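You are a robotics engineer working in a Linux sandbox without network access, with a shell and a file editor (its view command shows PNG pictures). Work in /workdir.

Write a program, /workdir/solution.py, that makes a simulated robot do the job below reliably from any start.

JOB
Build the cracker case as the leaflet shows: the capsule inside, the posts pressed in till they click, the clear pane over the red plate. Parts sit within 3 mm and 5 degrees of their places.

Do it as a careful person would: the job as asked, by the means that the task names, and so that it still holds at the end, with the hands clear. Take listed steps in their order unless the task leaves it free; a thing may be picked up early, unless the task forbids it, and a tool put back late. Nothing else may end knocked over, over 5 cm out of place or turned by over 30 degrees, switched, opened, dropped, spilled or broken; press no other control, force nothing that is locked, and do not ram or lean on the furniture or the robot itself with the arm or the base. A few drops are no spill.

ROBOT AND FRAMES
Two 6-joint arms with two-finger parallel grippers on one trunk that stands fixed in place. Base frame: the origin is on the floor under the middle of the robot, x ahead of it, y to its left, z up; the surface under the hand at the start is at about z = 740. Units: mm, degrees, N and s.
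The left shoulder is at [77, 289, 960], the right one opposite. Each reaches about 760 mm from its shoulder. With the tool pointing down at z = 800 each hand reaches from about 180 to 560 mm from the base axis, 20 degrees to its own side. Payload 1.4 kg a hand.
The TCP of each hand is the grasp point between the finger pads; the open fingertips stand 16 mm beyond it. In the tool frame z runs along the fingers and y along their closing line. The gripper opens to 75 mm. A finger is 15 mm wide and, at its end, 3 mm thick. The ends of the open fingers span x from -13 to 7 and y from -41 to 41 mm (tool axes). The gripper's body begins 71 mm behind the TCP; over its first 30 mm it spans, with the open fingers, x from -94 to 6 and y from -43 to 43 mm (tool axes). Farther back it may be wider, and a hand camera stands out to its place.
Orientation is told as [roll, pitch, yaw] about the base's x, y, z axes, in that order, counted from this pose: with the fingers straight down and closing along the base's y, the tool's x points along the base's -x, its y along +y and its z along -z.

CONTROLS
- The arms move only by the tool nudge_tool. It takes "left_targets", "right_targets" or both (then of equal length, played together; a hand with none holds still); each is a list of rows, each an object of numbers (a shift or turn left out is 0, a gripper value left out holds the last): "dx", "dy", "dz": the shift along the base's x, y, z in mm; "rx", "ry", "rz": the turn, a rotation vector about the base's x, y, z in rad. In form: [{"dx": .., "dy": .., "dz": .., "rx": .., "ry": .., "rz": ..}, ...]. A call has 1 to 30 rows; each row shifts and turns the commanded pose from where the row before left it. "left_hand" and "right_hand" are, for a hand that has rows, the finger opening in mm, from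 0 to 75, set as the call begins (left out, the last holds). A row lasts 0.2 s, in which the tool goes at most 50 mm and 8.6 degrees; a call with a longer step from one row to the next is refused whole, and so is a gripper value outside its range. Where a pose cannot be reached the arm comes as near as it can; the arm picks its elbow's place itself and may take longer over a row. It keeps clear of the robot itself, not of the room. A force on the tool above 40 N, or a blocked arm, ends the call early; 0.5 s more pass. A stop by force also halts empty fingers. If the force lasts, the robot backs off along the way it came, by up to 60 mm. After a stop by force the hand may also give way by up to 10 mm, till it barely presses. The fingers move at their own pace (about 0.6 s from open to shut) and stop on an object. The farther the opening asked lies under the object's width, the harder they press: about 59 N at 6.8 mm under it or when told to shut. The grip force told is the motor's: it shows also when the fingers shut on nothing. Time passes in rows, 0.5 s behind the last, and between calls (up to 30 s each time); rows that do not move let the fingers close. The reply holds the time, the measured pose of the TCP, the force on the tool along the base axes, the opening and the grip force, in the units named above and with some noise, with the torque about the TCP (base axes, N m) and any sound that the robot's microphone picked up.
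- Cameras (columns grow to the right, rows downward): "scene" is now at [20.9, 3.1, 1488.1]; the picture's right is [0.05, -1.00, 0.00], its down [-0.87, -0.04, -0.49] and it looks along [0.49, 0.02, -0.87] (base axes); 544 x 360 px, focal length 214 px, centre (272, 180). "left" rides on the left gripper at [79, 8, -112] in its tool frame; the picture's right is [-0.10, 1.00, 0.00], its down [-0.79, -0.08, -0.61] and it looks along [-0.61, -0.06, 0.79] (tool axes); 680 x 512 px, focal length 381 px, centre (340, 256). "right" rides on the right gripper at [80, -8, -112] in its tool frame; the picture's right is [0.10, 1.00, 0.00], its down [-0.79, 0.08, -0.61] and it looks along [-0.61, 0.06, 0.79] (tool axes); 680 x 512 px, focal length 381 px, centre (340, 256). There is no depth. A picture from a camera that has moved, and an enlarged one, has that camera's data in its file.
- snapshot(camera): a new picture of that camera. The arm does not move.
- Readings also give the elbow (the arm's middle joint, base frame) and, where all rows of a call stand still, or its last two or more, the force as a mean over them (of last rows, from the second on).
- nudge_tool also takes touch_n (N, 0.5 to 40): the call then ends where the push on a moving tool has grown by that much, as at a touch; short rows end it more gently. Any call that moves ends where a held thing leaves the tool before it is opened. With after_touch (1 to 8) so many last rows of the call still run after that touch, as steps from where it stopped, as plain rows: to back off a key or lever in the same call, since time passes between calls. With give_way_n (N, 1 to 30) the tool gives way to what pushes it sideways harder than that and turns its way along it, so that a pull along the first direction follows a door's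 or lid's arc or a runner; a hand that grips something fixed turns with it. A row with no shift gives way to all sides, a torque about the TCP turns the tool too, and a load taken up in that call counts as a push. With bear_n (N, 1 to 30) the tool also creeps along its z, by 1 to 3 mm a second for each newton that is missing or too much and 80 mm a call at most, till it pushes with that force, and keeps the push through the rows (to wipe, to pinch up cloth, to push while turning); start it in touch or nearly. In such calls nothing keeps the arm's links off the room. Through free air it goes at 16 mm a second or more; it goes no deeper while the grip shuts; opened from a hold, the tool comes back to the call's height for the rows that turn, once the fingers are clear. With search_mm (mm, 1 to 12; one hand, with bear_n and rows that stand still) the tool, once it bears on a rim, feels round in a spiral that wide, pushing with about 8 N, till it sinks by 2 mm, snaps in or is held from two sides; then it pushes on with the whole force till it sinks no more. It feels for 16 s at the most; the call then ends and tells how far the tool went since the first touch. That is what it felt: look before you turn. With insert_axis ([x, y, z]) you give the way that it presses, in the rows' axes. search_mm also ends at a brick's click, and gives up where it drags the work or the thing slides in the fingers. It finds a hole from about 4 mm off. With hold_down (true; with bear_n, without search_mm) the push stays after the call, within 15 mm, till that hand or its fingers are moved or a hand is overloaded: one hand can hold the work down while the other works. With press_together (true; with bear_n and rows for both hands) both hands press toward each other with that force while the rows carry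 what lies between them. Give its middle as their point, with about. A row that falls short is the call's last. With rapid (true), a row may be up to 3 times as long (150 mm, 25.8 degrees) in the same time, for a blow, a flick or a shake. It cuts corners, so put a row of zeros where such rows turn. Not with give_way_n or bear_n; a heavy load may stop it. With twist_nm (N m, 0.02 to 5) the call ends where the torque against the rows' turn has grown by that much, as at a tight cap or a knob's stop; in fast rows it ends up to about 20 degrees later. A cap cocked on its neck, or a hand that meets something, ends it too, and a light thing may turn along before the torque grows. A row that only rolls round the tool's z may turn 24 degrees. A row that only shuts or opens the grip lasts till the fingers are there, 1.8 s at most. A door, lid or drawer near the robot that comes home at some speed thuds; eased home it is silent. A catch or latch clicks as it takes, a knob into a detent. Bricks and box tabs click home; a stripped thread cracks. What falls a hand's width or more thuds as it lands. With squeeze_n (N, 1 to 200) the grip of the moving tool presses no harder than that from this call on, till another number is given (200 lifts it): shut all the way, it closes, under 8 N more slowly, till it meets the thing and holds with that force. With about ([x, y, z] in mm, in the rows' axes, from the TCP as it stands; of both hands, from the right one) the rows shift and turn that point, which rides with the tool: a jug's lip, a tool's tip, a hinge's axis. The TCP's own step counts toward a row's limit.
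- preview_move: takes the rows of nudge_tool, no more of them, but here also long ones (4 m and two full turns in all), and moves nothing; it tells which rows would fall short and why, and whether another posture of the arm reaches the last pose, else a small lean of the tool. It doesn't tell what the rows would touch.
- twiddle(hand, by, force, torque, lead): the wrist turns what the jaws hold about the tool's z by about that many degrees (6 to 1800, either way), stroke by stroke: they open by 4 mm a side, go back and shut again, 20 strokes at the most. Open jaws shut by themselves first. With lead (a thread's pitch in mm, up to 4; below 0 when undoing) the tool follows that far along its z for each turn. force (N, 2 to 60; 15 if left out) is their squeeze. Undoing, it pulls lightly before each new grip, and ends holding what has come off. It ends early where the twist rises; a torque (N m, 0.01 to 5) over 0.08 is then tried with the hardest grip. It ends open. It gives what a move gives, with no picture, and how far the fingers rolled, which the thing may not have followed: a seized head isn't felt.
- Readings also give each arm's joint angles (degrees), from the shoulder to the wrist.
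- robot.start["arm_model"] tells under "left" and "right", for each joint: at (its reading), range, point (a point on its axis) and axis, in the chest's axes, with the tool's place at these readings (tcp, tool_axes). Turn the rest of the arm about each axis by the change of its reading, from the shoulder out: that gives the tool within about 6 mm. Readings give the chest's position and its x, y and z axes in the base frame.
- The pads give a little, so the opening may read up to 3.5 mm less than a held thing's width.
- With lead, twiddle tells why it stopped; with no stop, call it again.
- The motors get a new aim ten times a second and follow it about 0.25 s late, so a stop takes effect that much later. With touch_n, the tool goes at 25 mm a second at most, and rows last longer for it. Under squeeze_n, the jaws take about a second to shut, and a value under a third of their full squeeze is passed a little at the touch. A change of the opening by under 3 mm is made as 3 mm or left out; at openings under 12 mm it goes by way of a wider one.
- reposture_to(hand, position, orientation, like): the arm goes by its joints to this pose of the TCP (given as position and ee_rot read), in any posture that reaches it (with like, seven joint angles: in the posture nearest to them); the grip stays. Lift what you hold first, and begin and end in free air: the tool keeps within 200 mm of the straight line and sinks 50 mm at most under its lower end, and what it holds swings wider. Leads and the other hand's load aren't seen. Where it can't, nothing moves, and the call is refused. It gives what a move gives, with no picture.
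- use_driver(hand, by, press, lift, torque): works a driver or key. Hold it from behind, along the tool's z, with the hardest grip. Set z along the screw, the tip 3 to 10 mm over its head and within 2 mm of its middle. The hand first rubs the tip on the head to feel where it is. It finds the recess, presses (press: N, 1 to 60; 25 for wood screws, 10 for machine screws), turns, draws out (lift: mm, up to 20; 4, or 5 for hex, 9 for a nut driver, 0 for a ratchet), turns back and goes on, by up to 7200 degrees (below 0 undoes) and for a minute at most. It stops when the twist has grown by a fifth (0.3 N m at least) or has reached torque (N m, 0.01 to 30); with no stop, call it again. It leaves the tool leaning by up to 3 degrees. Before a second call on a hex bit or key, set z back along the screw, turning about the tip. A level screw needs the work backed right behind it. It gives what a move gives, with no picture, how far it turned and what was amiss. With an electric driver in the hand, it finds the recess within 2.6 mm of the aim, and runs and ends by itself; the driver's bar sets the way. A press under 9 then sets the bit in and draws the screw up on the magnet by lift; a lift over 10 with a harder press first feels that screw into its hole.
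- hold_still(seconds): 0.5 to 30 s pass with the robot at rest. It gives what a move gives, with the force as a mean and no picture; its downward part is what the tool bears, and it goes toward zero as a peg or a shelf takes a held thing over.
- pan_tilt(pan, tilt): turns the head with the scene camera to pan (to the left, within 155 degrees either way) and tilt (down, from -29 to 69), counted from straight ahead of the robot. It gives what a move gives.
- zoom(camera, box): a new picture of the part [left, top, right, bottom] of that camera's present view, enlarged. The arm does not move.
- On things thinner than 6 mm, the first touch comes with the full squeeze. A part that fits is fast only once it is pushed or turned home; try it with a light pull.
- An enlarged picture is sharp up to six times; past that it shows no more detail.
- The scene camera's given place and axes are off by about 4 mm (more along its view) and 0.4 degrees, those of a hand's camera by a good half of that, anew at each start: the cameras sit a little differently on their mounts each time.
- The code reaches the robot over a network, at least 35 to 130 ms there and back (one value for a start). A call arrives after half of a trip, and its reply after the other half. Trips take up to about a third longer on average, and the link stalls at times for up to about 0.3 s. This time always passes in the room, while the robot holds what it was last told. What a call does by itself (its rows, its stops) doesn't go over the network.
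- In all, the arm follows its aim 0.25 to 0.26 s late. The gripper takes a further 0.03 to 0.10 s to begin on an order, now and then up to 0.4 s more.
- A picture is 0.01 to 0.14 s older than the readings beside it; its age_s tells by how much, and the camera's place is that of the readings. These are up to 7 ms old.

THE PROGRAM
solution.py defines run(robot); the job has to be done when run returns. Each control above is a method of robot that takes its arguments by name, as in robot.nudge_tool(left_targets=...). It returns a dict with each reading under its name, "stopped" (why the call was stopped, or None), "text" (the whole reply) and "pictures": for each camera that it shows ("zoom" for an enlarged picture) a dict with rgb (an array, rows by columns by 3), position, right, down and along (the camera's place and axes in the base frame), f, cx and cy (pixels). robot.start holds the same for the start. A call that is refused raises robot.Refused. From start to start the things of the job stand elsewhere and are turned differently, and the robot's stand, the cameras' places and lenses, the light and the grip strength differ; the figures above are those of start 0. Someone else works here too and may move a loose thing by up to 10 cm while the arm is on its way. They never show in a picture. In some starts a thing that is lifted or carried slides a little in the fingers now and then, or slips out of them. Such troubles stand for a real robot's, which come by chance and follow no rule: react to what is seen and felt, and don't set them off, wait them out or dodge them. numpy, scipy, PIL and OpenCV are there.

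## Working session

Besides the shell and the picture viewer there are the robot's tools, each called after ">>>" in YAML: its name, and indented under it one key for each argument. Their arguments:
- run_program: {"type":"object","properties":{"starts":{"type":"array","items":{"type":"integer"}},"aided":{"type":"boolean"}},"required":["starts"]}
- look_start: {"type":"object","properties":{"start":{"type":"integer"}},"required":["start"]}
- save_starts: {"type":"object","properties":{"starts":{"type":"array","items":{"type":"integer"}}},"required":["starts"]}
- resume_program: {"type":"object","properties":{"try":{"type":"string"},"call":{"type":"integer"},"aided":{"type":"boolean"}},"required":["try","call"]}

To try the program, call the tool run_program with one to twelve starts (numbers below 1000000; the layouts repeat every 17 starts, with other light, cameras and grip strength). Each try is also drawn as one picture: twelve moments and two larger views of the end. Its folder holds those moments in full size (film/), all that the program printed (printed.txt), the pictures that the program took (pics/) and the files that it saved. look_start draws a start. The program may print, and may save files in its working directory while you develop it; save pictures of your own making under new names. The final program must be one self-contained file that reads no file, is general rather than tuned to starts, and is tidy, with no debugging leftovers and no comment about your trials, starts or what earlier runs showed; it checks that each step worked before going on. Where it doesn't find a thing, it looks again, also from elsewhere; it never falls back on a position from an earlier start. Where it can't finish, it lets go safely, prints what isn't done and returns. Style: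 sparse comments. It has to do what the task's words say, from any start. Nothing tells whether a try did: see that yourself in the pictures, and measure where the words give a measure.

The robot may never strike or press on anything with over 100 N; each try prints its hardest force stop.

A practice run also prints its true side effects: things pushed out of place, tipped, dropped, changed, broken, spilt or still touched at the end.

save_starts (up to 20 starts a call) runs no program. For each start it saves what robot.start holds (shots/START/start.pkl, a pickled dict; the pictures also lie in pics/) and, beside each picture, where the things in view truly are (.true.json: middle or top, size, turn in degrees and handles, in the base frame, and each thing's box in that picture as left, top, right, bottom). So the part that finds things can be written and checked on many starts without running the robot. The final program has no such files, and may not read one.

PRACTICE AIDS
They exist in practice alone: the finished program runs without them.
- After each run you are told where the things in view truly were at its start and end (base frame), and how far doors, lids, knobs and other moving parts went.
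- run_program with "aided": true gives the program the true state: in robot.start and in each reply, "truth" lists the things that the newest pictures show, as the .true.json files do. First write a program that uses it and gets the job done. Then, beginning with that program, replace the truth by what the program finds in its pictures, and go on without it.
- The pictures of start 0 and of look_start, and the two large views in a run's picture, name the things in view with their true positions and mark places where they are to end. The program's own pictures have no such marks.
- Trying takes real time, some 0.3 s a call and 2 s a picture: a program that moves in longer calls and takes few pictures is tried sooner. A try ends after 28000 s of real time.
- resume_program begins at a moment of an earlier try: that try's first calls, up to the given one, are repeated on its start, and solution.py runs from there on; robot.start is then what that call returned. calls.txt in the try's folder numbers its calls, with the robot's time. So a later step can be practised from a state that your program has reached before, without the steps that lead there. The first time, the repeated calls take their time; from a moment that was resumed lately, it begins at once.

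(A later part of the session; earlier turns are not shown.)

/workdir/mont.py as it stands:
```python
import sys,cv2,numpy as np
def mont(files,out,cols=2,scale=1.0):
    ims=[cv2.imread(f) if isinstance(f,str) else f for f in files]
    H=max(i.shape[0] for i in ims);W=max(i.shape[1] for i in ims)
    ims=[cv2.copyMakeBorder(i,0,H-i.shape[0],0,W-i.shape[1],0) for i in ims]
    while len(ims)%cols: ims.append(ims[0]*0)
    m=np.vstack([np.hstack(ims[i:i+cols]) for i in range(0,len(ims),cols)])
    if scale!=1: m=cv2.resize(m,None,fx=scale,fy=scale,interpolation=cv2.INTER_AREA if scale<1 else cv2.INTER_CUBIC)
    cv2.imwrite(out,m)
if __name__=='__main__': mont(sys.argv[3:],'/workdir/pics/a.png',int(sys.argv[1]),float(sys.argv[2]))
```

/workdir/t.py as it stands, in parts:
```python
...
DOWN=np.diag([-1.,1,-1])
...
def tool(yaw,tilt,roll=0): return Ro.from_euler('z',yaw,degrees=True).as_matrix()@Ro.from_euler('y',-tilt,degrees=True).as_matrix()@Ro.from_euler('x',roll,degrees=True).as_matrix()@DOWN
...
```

View /workdir/runs/008_start6/film.png

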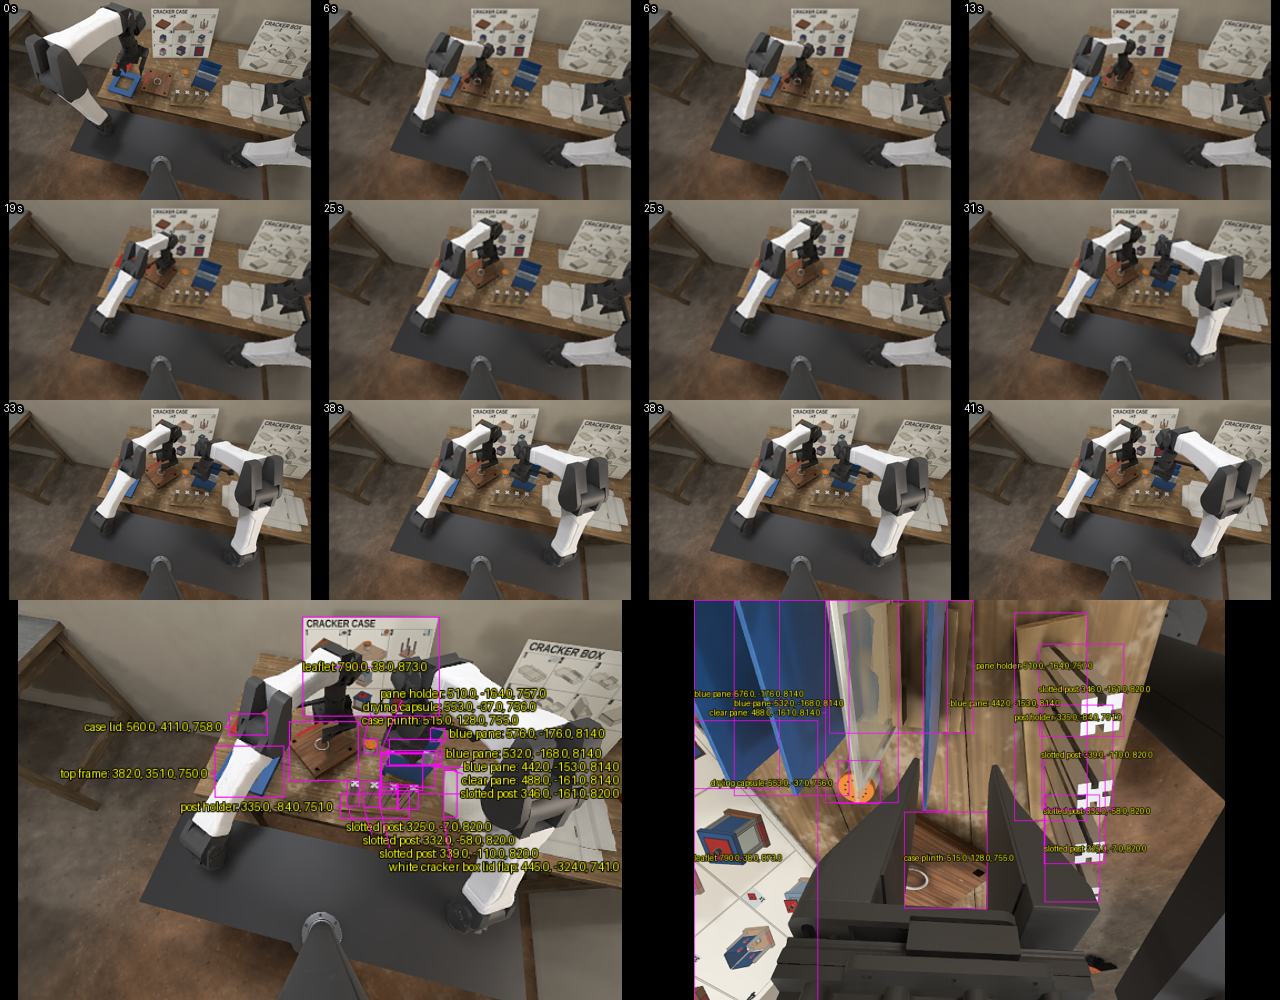

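```bash
cd /workdir; cat >> src/kin.py <<'E'
def ikv(hand, p, R):
    s = 1 if hand == 'left' else -1
    w = p - R @ [44, 0, 166.3] - [60, 300 * s, 960.]
    az = np.arctan2(w[..., 1], w[..., 0]); c, n = np.cos(az)[..., None], np.sin(az)[..., None]
    M = R @ DOWN
    m0, m1, m2 = c * M[..., 0, :] + n * M[..., 1, :], c * M[..., 1, :] - n * M[..., 0, :], M[..., 2, :]
    P, ro, sp = np.arctan2(m0[..., 2], m2[..., 2]), -np.arcsin(np.clip(m1[..., 2], -1, 1)), np.arctan2(m1[..., 0], m1[..., 1])
    r, z = np.hypot(w[..., 0], w[..., 1]) - 20 + 74 * np.sin(P), w[..., 2] + 74 * np.cos(P)
    L = np.hypot(245, 60)
    bend = np.arccos(np.clip((r * r + z * z - 264 ** 2 - L * L) / (2 * 264 * L), -1, 1))
    q2 = np.arctan2(r, z) - np.arctan2(L * np.sin(bend), 264 + L * np.cos(bend))
    q4 = bend + np.arctan2(60, 245)
    return np.degrees(np.stack([-s * az, q2, 0 * az, q4, P + np.pi - q2 - q4, np.pi / 2 + s * ro, s * sp], -1))
E
cat src/dev0.py src/kin.py > t.py; cat >> t.py <<'E'
import json
LO=np.array([-148,-88,0,35,-85,5,-114]);HI=np.array([148,118,0,170,85,175,114])
def ok(h,P,R,zs):
    g=True
    for z in zs:
        q=ikv(h,np.c_[P,np.full(len(P),z)],R); g=g&((q>=LO)&(q<=HI)).all(-1)
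    return g
e=lambda a:np.array([np.cos(np.radians(a)),np.sin(np.radians(a))])
def gap(C,y,c,yy,hx,hy):
    d=C-c; o=-1e9
    for a in (e(y),e(y+90),e(yy),e(yy+90)):
        o=np.maximum(o,abs(d@a)-90*(abs(a@e(y))+abs(a@e(y+90)))-hx*abs(a@e(yy))-hy*abs(a@e(yy+90)))
    return o
C=np.array([(x,y) for x in range(300,600,6) for y in range(-200,240,6)],float)
need={}
for y in range(0,90,5):
    W=[]
    for k in range(4):
        p=C+70*e(y+90*k); m=np.full(len(C),99)
        for th in range(80,-1,-5):
            for j in range(2):
                a=y+90*k+90+180*j
                m[ok('right',p-15*e(a),tool(a,th),[876,1012])]=th
        W.append(m)
    for k in range(4):
        p=C+99*e(y+45+90*k); m=np.full(len(C),99)
        for th in range(80,-1,-5):
            for j in range(4):
                m[ok('right',p,tool(y+90*j,th),[872,900])]=th
        W.append(m)
    need[y]=np.array(W)
canv=[]
for s in range(17):
    T=[t for t in json.load(open(f'shots/{s}/pics/000_scene.true.json'))['things'] if 'size' in t]
    g=lambda n:[t for t in T if n in t['name']]
    obs=[(np.mean([t['centre'][:2] for t in g('slotted')],0),g('slotted')[0]['yaw'],105,28),(np.mean([t['centre'][:2] for t in g(' pane')],0),g(' pane')[0]['yaw'],64,90),(np.array(g('frame')[0]['centre'][:2]),g('frame')[0]['yaw'],86,86),(np.array(g('lid')[0]['centre'][:2]),g('lid')[0]['yaw'],59,59)]
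    best=[]
    free=np.ones(len(C),bool)
    for y in need:
        f=np.all([gap(C,y,*o)>10 for o in obs],0); free&=f
        m=need[y].max(0)+need[y].mean(0)/10+1000*~f; i=m.argmin(); best.append((m[i],y,C[i],need[y][:,i]))
    b=min(best,key=lambda b:b[0])
    D=np.hypot(*(C-[60,-300]).T)+1e3*~free; i=D.argmin()
    print(s,g('plinth')[0]['centre'][:2],g('plinth')[0]['yaw']%90,'->',b[2],b[1],b[3],'| free circle',C[i],round(D[i]))
    im=np.full((330,420,3),255,np.uint8); px=lambda p:(int(230-p[1]*.45),int(400-p[0]*.45))
    for (c,yy,hx,hy),col in [(o,(0,0,0)) for o in obs]+[((np.array(g('plinth')[0]['centre'][:2]),g('plinth')[0]['yaw'],90,90),(0,0,255)),((b[2],b[1],90,90),(0,160,0))]:
        cv2.polylines(im,[np.array([px(c+i*hx*e(yy)+j*hy*e(yy+90)) for i,j in((1,1),(1,-1),(-1,-1),(-1,1))])],True,col)
    cv2.circle(im,px(g('capsule')[0]['centre']),9,(0,140,255),-1); cv2.putText(im,str(s),(5,25),0,.8,(0,0,0),2); canv.append(im)
from mont import mont
mont(canv,'pics/a.png',5,0.75)
E
python3 t.py
```

```text
0 [524.0, -29.0] 64.0 -> [300. -14.] 5 [15 15  5  5  5  0  0  0] | free circle [510. -68.] 506
1 [480.0, 73.0] 33.0 -> [300.  10.] 0 [20 25  5  5 10  0  0  0] | free circle [300.  46.] 421
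2 [429.0, 35.0] 7.0 -> [300.  10.] 10 [20 20  5  5 10  0  0  0] | free circle [300.  52.] 426
3 [534.0, -98.0] 1.0 -> [474. -92.] 70 [40 15 15 35  5  0  5 35] | free circle [528. -74.] 520
4 [446.0, -100.0] 82.0 -> [ 300. -116.] 0 [5 5 0 0 0 0 0 0] | free circle [ 408. -104.] 399
5 [459.0, 31.0] 29.0 -> [300. -14.] 5 [15 15  5  5  5  0  0  0] | free circle [300.  22.] 402
6 [435.0, 135.0] 87.0 -> [300. 124.] 15 [45 45 15 15 45 15  0 15] | free circle [486.  46.] 549
7 [456.0, -104.0] 9.0 -> [ 300. -128.] 0 [5 5 0 0 0 0 0 0] | free circle [300. -92.] 318
8 [457.0, -28.0] 86.0 -> [ 300. -116.] 0 [5 5 0 0 0 0 0 0] | free circle [300. -98.] 314
9 [512.0, -98.0] 11.0 -> [300. -86.] 5 [10  5  0  0  0  0  0  0] | free circle [450. -98.] 439
10 [548.0, -128.0] 84.0 -> [ 300. -128.] 0 [5 5 0 0 0 0 0 0] | free circle [ 300. -104.] 310
11 [351.0, 48.0] 14.0 -> [300.  16.] 0 [20 25  5  5 15  0  0  0] | free circle [300.  52.] 426
12 [544.0, -53.0] 83.0 -> [300. -74.] 0 [10 10  0  0  0  0  0  0] | free circle [300. -44.] 351
13 [449.0, 88.0] 5.0 -> [300.  58.] 15 [30 25 10 10 25  0  0  0] | free circle [504.  76.] 582
14 [475.0, -39.0] 1.0 -> [300. -86.] 5 [10  5  0  0  0  0  0  0] | free circle [300. -50.] 347
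15 [479.0, -37.0] 64.0 -> [300. -62.] 0 [10 10  0  0  0  0  0  0] | free circle [300. -32.] 360
16 [452.0, 83.0] 13.0 -> [300.  52.] 5 [25 30 10 10 25  0  0  0] | free circle [300.  82.] 451
```

View /workdir/pics/a.png

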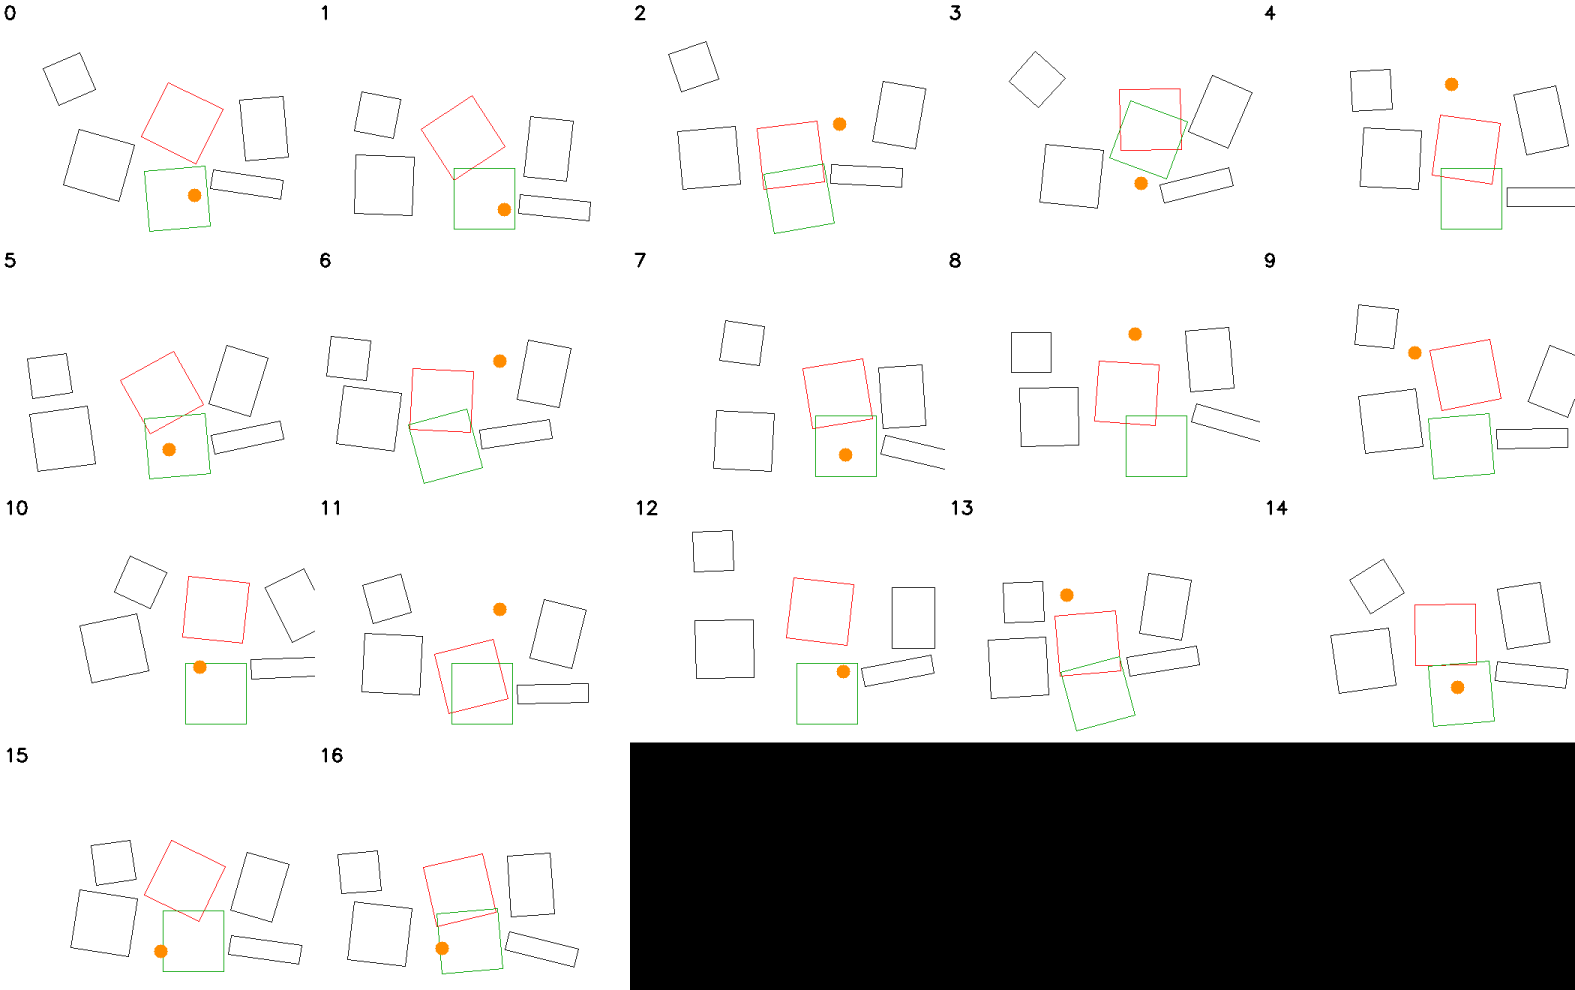

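```bash
cd /workdir; cat > t.py <<'E'
import pickle,numpy as np,cv2
from mont import mont
ims=[]
for s in range(17):
    p=pickle.load(open(f'shots/{s}/start.pkl','rb'))['pictures']['scene']
    X,Y=np.meshgrid(np.arange(900,100,-2.5),np.arange(550,-450,-2.5),indexing='ij')
    q=(np.stack([X,Y,X*0+740],-1)-p['position'])@np.array([p['right'],p['down'],p['along']]).T
    u=(q[...,:2]/q[...,2:]*p['f']+[p['cx']-.5,p['cy']-.5]).astype(np.float32)
    im=cv2.remap(p['rgb'][:,:,::-1].copy(),u[...,0],u[...,1],1)
    for x in (200,250,300,700,800): cv2.line(im,(0,int((900-x)/2.5)),(25,int((900-x)/2.5)),(0,255,255)); cv2.putText(im,str(x),(27,int((900-x)/2.5)+4),0,.35,(0,255,255))
    cv2.putText(im,str(s),(350,25),0,.8,(0,255,255),2)
    col=im[:,180:260].astype(float); w=np.median((col[...,2]-col[...,0])/(col.sum(-1)+10),1); l=np.median(col.sum(-1),1)
    i=230+np.argmin(np.diff(l)[230:]); print(s,900-2.5*(i+.5),end='; ')
    ims.append(im)
mont(ims,'pics/a.png',4,1)
E
python3 t.py
```

```text
0 248.75; 1 198.75; 2 303.75; 3 243.75; 4 251.25; 5 198.75; 6 251.25; 7 196.25; 8 253.75; 9 256.25; 10 296.25; 11 188.75; 12 301.25; 13 243.75; 14 248.75; 15 193.75; 16 201.25; 
```

View /workdir/pics/a.png

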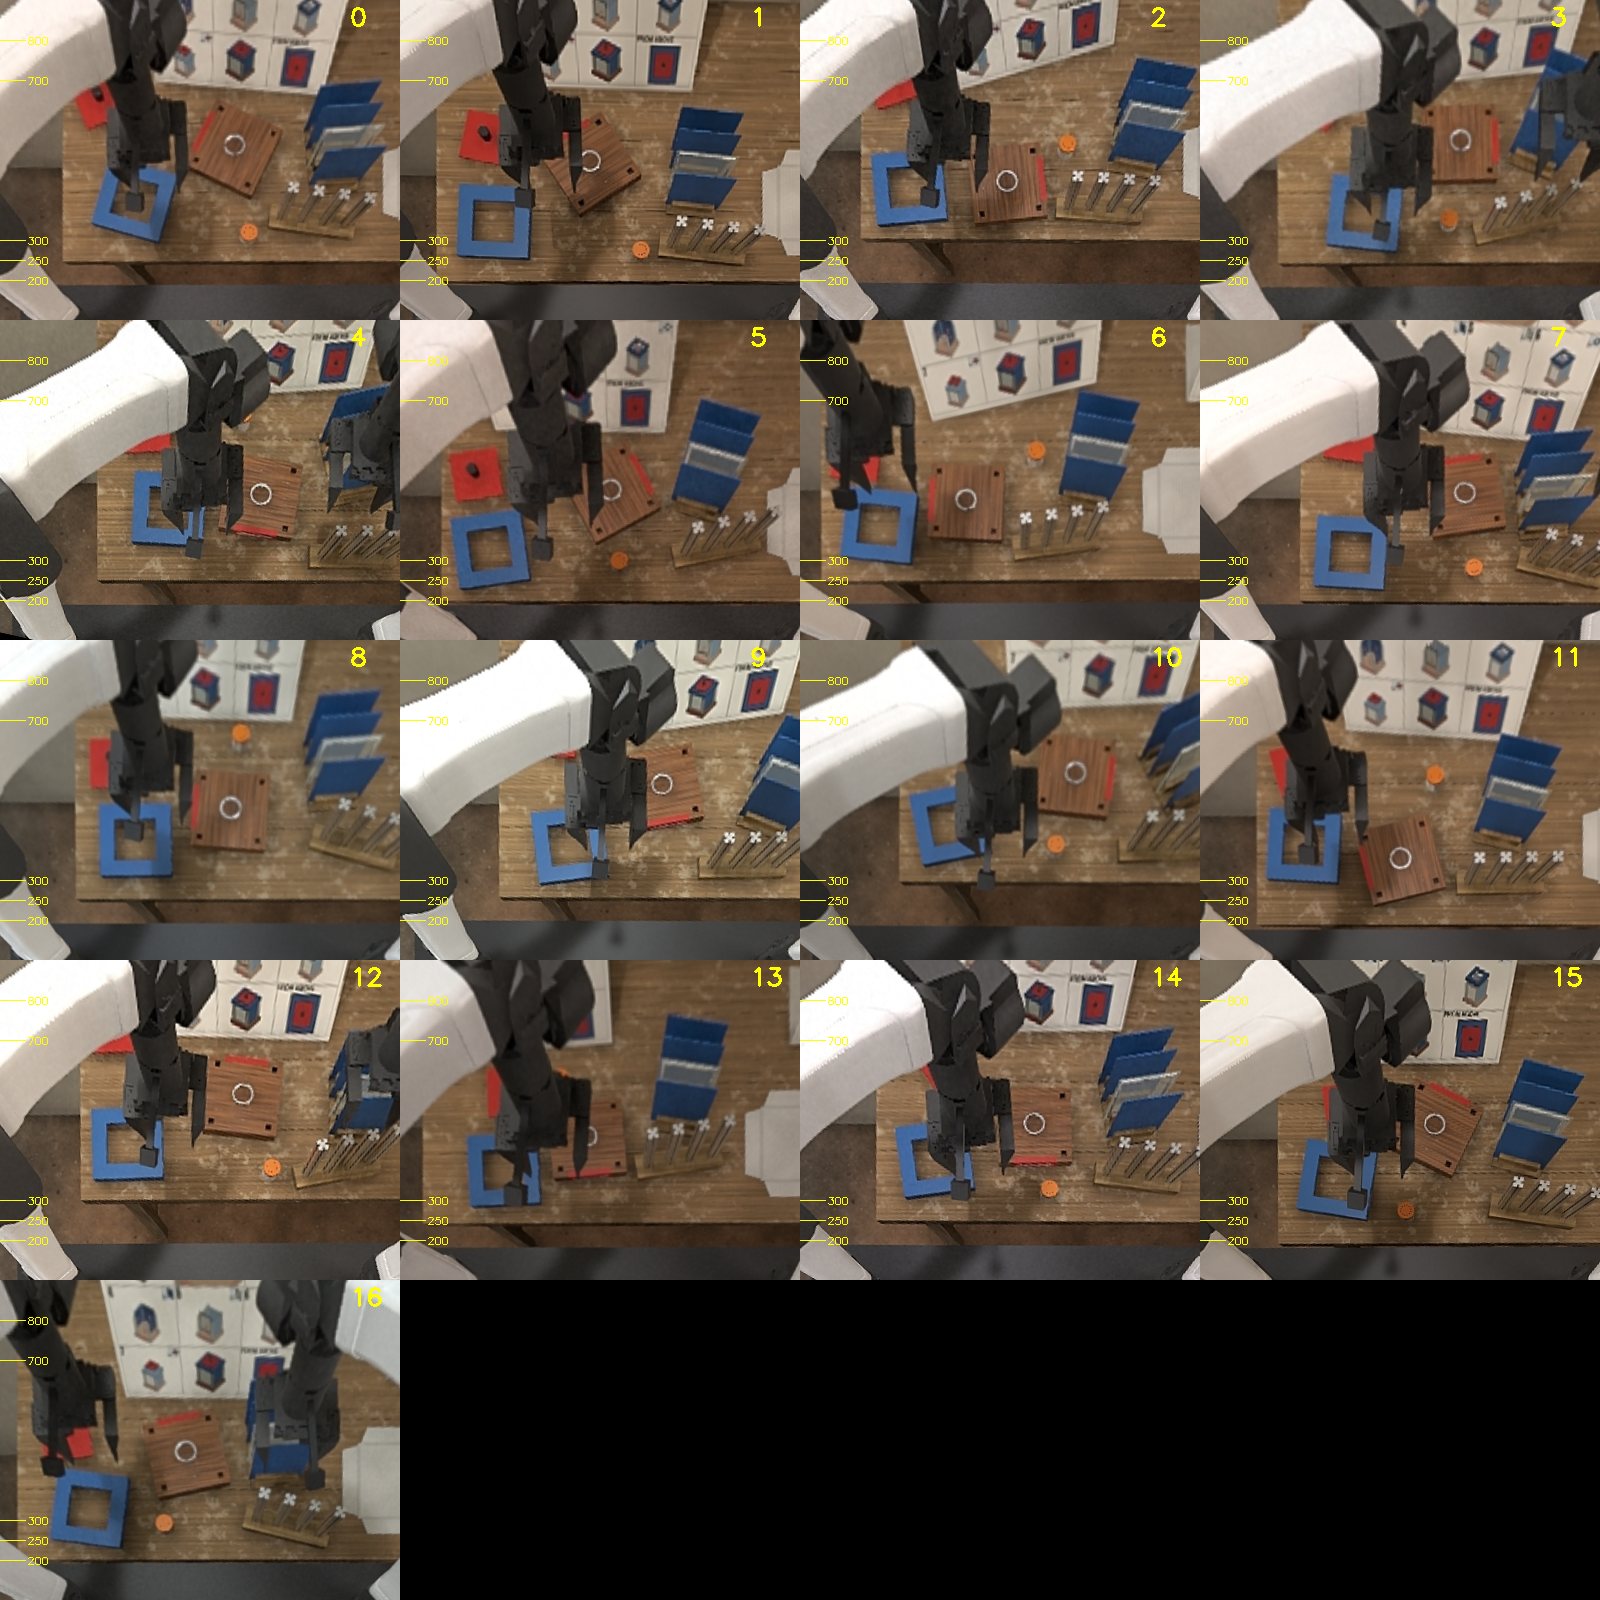

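```bash
cd /workdir; cat > rect.py <<'E'
import json,numpy as np,cv2
from mont import mont
def load(n):
    p=json.load(open(n+'.json')); p['im']=cv2.imread(n+'.png'); return p
def rect(p,c,yaw,z,hw,hh,k=4,grid=10):
    a=np.radians(yaw); U,V=np.meshgrid(np.arange(-hw,hw,1/k),-np.arange(-hh,hh,1/k))
    P=np.stack([c[0]+U*np.cos(a)-V*np.sin(a),c[1]+U*np.sin(a)+V*np.cos(a),U*0+z],-1)
    q=(P-p['position'])@np.array([p['right'],p['down'],p['along']]).T
    u=(q[...,:2]/q[...,2:]*p['f']+[p['cx']-.5,p['cy']-.5]).astype(np.float32)
    im=cv2.remap(p['im'],u[...,0],u[...,1],2); im=np.clip(im*1.4,0,255).astype(np.uint8)
    for g in range(-200,201,grid):
        for h in range(-200,201,grid): cv2.circle(im,(int((g+hw)*k),int((hh-h)*k)),1+(g%50==0 and h%50==0),(0,255,0),-1)
    return im
if __name__=='__main__':
    d='runs/002_start6/pics/'
    mont([rect(load(d+'011_zoom'),(435,134),177,764,100,100),rect(load(d+'014_zoom'),(382,351),-97,760,100,100)],'pics/a.png',2)
E
python3 rect.py
```

```text
(no output)
```

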